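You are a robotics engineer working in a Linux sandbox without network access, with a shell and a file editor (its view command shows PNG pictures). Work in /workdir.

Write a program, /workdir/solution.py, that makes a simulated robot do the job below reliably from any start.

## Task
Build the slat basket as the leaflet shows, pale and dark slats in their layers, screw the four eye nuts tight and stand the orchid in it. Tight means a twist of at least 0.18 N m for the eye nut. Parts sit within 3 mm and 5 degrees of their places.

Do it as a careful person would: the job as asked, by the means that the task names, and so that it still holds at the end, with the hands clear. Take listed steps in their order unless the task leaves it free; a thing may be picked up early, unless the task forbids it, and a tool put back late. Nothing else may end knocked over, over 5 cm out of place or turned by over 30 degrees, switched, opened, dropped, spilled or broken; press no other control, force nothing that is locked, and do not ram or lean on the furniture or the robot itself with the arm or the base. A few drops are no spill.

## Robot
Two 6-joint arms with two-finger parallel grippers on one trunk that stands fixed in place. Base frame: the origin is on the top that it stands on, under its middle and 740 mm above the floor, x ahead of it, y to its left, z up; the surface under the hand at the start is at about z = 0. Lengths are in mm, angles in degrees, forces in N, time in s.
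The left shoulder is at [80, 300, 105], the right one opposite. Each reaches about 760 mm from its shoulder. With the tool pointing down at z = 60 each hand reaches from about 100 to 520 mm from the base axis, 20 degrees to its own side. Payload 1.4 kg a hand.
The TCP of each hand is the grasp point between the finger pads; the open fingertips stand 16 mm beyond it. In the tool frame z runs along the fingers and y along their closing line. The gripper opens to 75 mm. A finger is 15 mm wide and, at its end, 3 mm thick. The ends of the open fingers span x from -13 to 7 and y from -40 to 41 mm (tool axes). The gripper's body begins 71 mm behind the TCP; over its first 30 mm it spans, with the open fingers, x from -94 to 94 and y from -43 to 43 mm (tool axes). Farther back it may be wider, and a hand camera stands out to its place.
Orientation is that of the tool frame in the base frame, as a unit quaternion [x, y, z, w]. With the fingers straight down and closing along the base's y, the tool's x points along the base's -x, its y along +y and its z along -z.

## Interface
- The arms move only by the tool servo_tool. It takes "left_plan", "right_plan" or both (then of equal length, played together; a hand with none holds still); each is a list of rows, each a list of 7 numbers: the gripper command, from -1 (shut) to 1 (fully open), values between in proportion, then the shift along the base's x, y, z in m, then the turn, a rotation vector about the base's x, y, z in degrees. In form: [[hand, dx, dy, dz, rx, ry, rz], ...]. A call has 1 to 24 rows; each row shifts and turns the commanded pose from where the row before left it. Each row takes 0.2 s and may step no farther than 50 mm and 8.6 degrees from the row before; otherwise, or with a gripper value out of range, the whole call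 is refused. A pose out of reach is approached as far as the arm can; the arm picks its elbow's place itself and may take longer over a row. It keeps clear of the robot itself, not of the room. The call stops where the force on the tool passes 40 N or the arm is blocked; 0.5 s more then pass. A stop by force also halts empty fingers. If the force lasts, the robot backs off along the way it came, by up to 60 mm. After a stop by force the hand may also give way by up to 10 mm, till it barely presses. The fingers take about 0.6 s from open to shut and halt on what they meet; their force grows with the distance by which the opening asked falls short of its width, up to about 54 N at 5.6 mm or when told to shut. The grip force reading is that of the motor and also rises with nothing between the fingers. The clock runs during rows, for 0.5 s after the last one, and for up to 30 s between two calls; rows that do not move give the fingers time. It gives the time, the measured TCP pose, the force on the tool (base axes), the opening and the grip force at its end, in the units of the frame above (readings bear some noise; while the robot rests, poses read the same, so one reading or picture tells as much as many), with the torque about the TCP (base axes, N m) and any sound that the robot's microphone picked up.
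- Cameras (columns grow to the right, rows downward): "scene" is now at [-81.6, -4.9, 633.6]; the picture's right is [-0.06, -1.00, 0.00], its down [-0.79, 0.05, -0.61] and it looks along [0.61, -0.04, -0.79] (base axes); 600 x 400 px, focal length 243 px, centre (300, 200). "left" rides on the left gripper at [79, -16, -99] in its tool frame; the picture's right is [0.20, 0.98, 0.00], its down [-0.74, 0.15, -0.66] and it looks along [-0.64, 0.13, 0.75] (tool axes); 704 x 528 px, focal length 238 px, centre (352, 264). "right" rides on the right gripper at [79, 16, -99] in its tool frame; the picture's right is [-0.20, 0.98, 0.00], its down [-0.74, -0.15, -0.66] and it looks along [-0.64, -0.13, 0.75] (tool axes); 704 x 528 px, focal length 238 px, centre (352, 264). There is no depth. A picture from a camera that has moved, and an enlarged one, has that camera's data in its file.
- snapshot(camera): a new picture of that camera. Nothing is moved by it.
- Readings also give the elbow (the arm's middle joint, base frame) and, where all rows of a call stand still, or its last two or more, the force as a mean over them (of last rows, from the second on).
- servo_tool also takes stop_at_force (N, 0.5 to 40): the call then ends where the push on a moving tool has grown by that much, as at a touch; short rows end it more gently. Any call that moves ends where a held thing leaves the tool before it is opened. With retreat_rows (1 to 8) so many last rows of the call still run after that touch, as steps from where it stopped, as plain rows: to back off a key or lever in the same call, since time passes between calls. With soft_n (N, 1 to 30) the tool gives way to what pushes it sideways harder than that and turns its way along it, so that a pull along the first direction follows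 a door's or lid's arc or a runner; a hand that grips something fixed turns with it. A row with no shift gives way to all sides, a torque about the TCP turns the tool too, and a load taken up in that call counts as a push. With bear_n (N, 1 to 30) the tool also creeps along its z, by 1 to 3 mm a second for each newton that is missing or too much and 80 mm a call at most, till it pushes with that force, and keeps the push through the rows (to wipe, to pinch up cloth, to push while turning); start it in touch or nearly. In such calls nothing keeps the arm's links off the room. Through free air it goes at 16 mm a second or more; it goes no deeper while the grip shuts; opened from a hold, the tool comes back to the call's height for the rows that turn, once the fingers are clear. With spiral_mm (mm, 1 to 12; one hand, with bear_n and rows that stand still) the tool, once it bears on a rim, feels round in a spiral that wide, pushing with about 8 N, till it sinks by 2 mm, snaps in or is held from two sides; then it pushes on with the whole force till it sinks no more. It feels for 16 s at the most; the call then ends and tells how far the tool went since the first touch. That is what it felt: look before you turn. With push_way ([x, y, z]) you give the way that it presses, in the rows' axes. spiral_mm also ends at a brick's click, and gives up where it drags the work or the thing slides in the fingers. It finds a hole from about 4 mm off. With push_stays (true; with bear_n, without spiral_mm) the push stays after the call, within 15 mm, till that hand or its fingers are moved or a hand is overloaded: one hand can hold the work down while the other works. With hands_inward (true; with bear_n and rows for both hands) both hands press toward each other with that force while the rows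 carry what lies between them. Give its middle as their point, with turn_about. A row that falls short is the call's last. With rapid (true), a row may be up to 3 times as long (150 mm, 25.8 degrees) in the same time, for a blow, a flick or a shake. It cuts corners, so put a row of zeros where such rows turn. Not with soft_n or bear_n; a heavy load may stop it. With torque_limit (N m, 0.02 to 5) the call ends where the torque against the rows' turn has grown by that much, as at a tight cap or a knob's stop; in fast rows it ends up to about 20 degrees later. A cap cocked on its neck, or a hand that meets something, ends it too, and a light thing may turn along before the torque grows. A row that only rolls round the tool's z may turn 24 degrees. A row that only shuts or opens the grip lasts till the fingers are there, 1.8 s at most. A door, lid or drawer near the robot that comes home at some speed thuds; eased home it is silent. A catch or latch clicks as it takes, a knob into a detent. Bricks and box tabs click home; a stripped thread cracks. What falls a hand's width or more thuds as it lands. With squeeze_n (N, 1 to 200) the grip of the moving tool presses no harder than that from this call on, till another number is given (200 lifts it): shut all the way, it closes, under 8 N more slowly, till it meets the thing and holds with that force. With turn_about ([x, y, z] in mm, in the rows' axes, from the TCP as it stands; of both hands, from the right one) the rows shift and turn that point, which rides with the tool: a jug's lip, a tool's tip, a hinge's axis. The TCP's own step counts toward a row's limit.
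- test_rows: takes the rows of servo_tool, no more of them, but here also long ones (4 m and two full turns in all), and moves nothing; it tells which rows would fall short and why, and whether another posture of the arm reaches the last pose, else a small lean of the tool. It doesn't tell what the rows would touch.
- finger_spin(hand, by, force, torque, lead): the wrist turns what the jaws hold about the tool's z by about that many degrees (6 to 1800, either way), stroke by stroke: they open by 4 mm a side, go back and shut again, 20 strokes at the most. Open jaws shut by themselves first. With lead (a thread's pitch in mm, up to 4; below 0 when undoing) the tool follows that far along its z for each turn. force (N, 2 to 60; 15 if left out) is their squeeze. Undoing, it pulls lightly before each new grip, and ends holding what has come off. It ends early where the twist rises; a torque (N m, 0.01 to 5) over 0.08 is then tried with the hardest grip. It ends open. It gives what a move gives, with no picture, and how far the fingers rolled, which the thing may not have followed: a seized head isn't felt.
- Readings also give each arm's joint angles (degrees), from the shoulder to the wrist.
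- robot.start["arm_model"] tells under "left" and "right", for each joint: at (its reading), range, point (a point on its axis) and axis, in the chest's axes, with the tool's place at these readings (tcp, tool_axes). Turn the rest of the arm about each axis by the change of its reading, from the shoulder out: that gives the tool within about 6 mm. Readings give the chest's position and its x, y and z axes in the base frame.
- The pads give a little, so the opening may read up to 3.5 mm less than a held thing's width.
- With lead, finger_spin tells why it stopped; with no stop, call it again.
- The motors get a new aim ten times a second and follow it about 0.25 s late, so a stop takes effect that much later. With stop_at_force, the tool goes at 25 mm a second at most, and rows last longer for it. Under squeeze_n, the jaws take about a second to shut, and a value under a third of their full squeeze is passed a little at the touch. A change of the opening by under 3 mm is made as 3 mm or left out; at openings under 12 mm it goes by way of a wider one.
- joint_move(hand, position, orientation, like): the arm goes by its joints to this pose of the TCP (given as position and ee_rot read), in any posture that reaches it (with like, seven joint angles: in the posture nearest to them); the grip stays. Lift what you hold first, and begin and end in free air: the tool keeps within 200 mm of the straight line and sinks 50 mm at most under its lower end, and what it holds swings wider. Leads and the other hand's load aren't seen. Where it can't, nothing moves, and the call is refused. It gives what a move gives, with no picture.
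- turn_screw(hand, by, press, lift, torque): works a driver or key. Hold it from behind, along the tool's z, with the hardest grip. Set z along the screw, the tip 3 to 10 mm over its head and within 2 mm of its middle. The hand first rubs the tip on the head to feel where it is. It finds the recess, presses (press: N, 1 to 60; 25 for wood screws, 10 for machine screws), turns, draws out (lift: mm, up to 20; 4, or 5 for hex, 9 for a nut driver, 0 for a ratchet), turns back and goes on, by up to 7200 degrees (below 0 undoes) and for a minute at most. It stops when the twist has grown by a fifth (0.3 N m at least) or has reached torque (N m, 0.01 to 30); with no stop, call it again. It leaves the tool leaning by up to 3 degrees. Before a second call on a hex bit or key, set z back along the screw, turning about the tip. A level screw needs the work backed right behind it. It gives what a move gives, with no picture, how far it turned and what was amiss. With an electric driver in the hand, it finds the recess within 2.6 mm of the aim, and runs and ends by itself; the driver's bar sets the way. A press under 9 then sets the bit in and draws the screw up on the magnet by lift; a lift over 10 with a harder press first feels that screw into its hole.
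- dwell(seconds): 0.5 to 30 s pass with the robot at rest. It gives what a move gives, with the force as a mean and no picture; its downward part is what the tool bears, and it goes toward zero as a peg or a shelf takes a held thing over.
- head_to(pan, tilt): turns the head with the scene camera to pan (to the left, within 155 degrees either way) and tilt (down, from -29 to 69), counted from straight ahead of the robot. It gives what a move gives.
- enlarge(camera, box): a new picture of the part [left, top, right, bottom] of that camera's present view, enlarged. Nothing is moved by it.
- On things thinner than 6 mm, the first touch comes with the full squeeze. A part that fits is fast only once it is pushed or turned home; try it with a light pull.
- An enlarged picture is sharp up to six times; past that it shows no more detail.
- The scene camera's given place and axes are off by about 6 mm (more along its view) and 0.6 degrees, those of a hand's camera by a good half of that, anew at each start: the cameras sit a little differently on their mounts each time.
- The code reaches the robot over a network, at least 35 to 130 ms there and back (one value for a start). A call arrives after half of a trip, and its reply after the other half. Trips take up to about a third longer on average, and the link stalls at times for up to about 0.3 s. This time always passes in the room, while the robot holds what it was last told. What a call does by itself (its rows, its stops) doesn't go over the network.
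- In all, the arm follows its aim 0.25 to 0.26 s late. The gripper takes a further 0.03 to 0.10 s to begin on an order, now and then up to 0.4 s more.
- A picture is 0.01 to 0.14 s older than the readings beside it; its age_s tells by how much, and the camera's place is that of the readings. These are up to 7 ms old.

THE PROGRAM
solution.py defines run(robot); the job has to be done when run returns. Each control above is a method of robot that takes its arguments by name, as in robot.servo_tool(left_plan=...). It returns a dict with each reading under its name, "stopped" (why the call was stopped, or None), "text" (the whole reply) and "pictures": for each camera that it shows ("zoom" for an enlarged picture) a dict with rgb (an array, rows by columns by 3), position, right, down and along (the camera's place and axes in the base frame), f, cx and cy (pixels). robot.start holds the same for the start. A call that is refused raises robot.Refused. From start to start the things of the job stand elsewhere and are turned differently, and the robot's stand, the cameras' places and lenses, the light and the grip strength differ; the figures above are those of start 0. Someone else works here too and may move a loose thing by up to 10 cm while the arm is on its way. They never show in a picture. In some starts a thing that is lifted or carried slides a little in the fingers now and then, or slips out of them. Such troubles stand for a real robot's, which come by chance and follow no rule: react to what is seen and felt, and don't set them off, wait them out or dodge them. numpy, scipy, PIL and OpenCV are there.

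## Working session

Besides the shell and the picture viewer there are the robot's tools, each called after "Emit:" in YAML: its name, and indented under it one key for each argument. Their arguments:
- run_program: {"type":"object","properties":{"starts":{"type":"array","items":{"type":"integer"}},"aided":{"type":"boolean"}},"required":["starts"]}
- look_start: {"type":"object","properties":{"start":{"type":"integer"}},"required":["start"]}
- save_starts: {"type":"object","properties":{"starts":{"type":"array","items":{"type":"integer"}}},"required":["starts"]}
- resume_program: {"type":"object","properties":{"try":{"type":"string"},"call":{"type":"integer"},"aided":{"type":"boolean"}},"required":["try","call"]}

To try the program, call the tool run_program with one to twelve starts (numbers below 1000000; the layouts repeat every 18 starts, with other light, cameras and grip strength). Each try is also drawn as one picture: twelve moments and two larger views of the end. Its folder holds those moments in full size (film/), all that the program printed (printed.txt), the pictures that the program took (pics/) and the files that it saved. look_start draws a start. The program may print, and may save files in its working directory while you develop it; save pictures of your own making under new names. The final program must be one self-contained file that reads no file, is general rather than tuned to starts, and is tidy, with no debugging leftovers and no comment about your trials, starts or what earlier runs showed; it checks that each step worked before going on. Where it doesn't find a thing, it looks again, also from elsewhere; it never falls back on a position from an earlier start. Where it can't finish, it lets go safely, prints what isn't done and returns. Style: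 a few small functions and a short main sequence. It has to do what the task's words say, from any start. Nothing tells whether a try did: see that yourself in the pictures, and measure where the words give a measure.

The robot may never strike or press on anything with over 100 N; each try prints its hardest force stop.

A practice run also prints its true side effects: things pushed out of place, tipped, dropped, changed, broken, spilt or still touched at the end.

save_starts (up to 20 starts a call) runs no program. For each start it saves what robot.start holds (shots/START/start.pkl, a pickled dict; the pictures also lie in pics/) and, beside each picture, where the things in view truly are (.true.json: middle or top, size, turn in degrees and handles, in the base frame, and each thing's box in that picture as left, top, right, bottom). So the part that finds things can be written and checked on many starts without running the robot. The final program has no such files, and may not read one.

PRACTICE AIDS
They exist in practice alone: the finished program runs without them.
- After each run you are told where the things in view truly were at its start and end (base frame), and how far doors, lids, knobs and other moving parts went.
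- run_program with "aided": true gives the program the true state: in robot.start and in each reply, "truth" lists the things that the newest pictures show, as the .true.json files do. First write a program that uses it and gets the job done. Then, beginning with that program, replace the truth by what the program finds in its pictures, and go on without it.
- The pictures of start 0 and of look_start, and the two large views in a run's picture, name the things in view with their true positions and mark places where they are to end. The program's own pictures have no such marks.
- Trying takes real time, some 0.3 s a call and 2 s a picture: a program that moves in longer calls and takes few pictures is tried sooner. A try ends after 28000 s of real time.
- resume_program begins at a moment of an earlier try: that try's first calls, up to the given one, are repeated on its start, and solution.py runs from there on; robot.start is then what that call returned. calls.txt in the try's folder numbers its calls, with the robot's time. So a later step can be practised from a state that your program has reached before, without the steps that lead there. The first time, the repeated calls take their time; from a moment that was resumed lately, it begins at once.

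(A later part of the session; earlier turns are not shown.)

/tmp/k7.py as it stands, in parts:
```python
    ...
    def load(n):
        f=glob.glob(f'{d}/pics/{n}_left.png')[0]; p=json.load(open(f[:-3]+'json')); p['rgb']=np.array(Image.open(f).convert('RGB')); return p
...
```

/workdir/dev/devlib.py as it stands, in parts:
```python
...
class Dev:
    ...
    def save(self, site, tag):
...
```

View /tmp/ends_a.png

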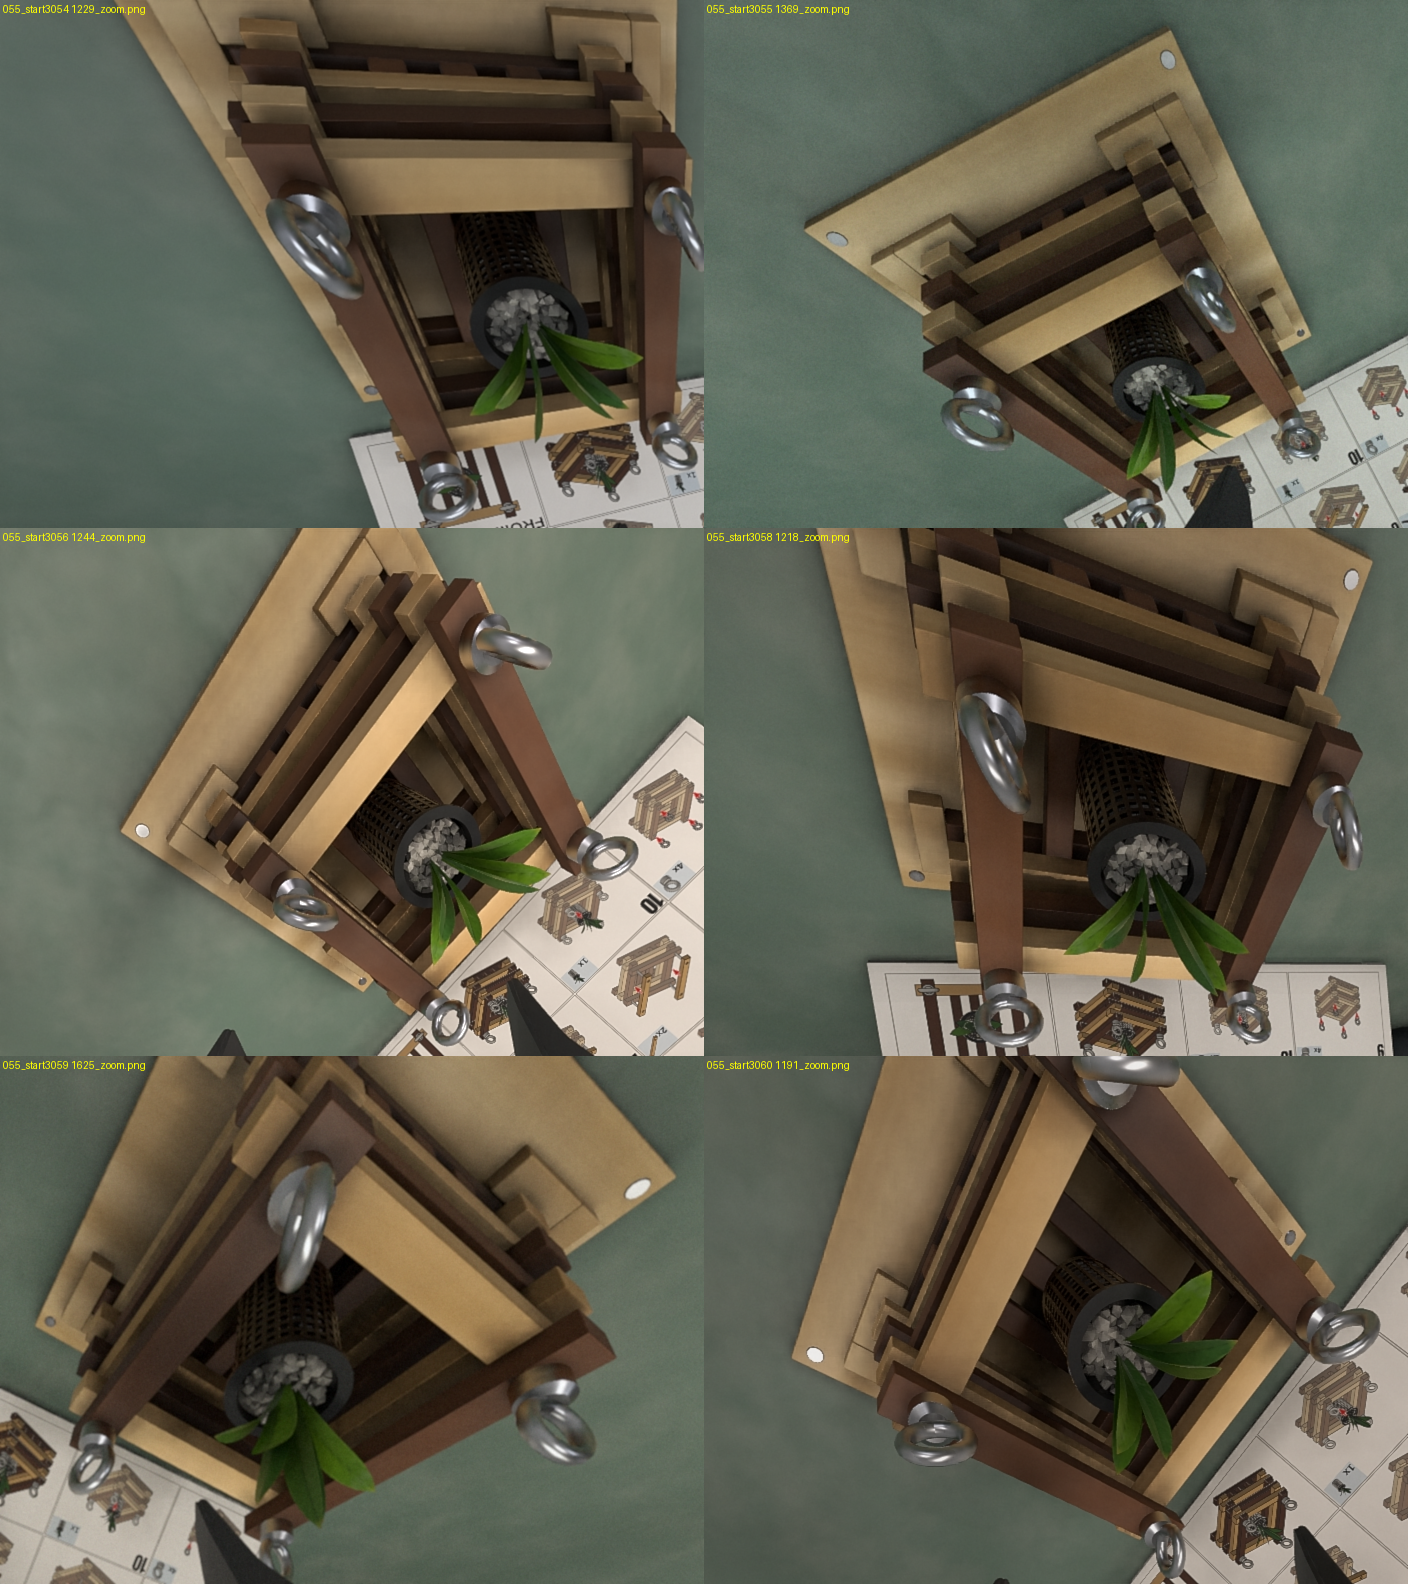

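View /tmp/ends_b.png

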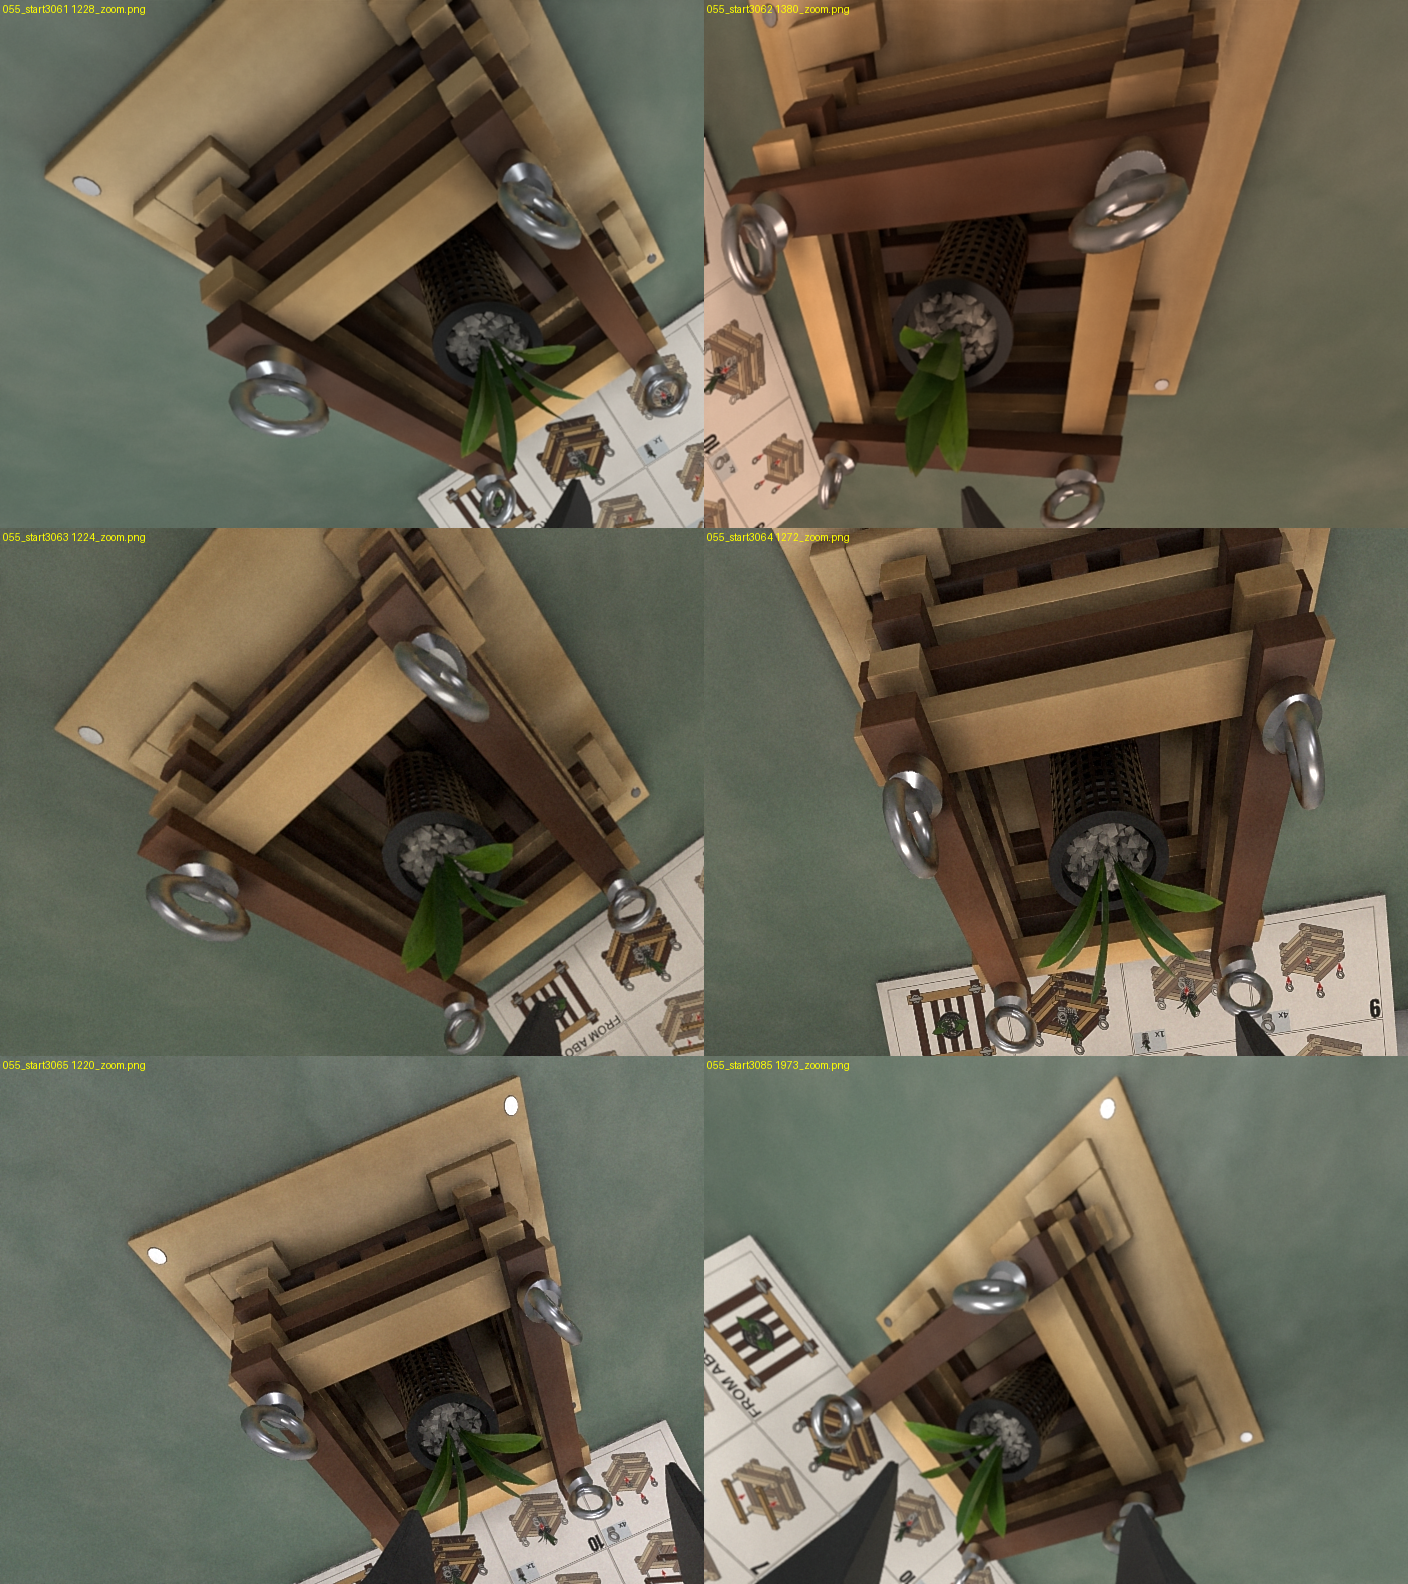

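```bash
cd /workdir/runs; python3 - <<'EOF'
import glob,os,re
from PIL import Image,ImageDraw
def pics(d): return sorted(glob.glob(d+'/pics/*.png'),key=lambda f:int(os.path.basename(f).split('_')[0]))
a=pics('055_start3065'); sel=a[-8:-1:2]
b=pics('055_start3085'); print(len(b))
calls=[l.split() for l in open('055_start3085/calls.txt')]
pc=[c for c in calls if c[3] in('enlarge','snapshot','head_to')]
print(len(pc), calls[-1]); print(os.listdir('055_start3085/film'))
import json; print(json.load(open(b[-1][:-4]+'.json')).keys())
W=Image.new('RGB',(2*600,2*450))
for k,f in enumerate(sel):
    t=Image.open(f).convert('RGB').resize((600,450)); ImageDraw.Draw(t).text((3,3),f,fill=(255,255,0)); W.paste(t,(k%2*600,k//2*450))
W.save('/tmp/m.png')
sel=[f for f in b if int(os.path.basename(f).split('_')[0])>1440]
print(len(sel))
sel=sel[::max(1,len(sel)//30)][:30]
W=Image.new('RGB',(6*280,5*210))
for k,f in enumerate(sel):
    t=Image.open(f).convert('RGB').resize((280,210)); ImageDraw.Draw(t).text((3,3),os.path.basename(f),fill=(255,255,0)); W.paste(t,(k%6*280,k//6*210))
W.save('/tmp/m2.png')
EOF
```

```text
410
407 ['1892', '4200.0', 's', 'servo_tool']
['11_4200s.png', '01_79s.png', '02_177s.png', '03_445s.png', '10_3662s.png', '05_1038s.png', '00_0s.png', '09_3129s.png', '06_1433s.png', '07_1961s.png', '08_2545s.png', '04_757s.png']
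dict_keys(['position', 'right', 'down', 'along', 'f', 'cx', 'cy', 'age_s'])
118
```

View /tmp/m.png

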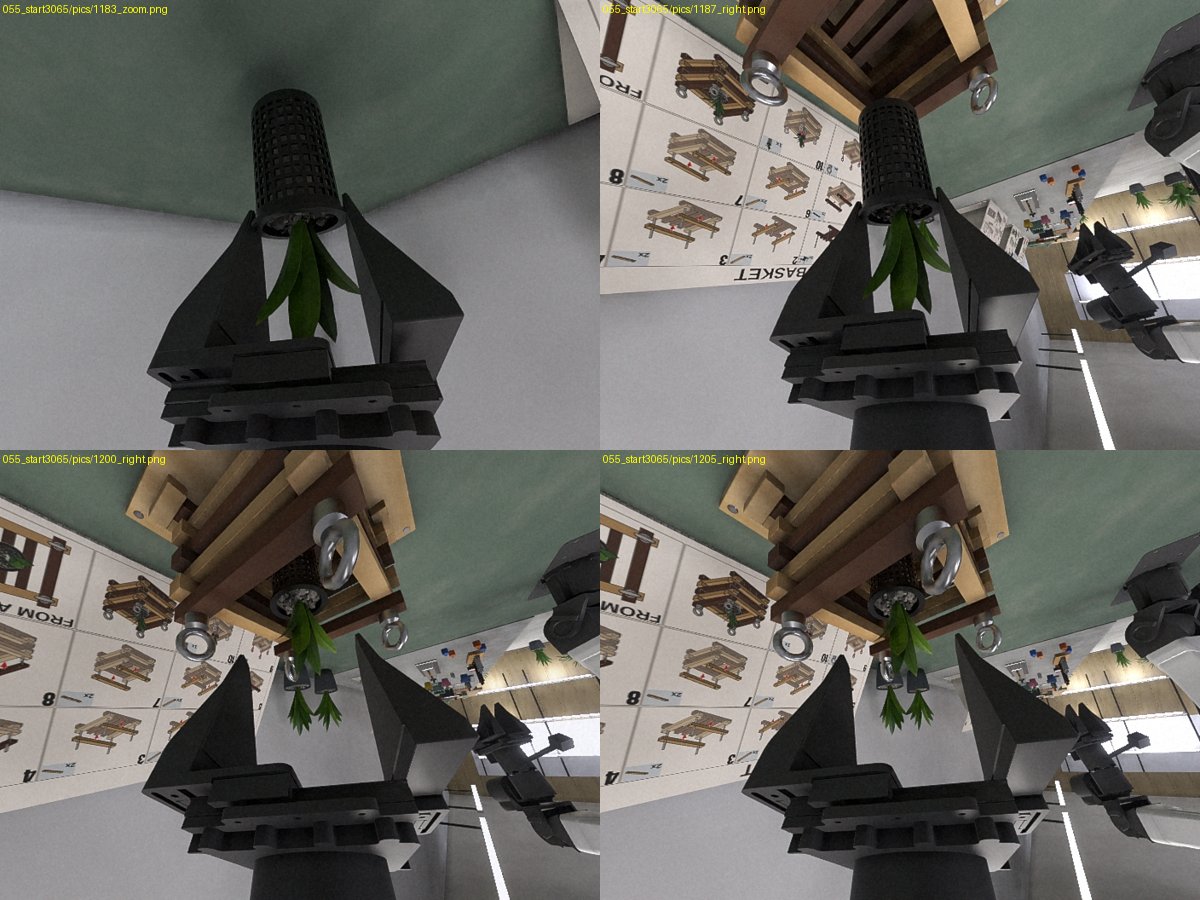

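View /tmp/m2.png

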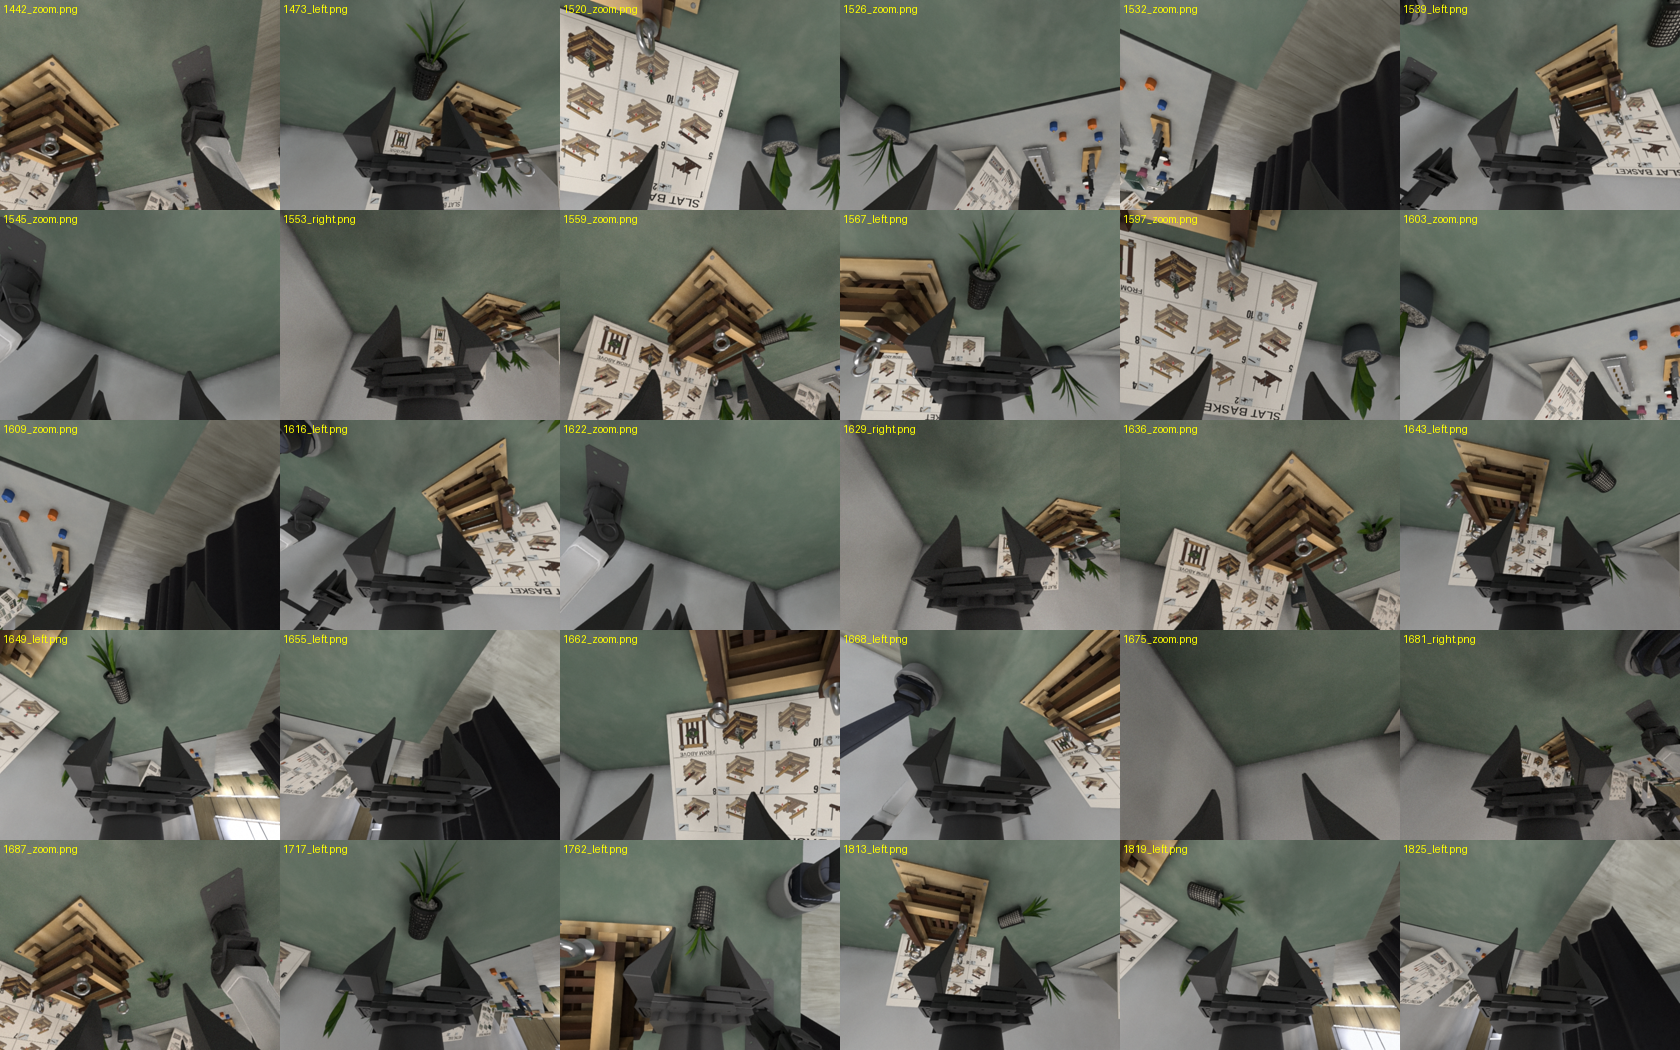

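```bash
cd /workdir; cmp solution.py runs/055_start3085/solution.py && cmp solution.py dev/final_055.py && echo "solution.py is the tested file"; grep -c "left the tool" runs/055_*/printed.txt | sed 's/runs.055_//'; cat runs/055_*/printed.txt | grep -c "left the tool"; grep -l "Gave up\|not parked" runs/055_*/printed.txt; grep -n "^import\|^from" solution.py; grep -n -i "truth\|pickle\|np.load\|imread\|DBG\|trial" solution.py | head
```

```text
solution.py is the tested file
start3054/printed.txt:0
start3055/printed.txt:2
start3056/printed.txt:0
start3058/printed.txt:1
start3059/printed.txt:5
start3060/printed.txt:0
start3061/printed.txt:0
start3062/printed.txt:3
start3063/printed.txt:1
start3064/printed.txt:0
start3065/printed.txt:0
start3085/printed.txt:3
15
5:import copy
6:import itertools
8:import cv2
9:import numpy as np
10:from scipy.spatial.transform import Rotation as Rot
```

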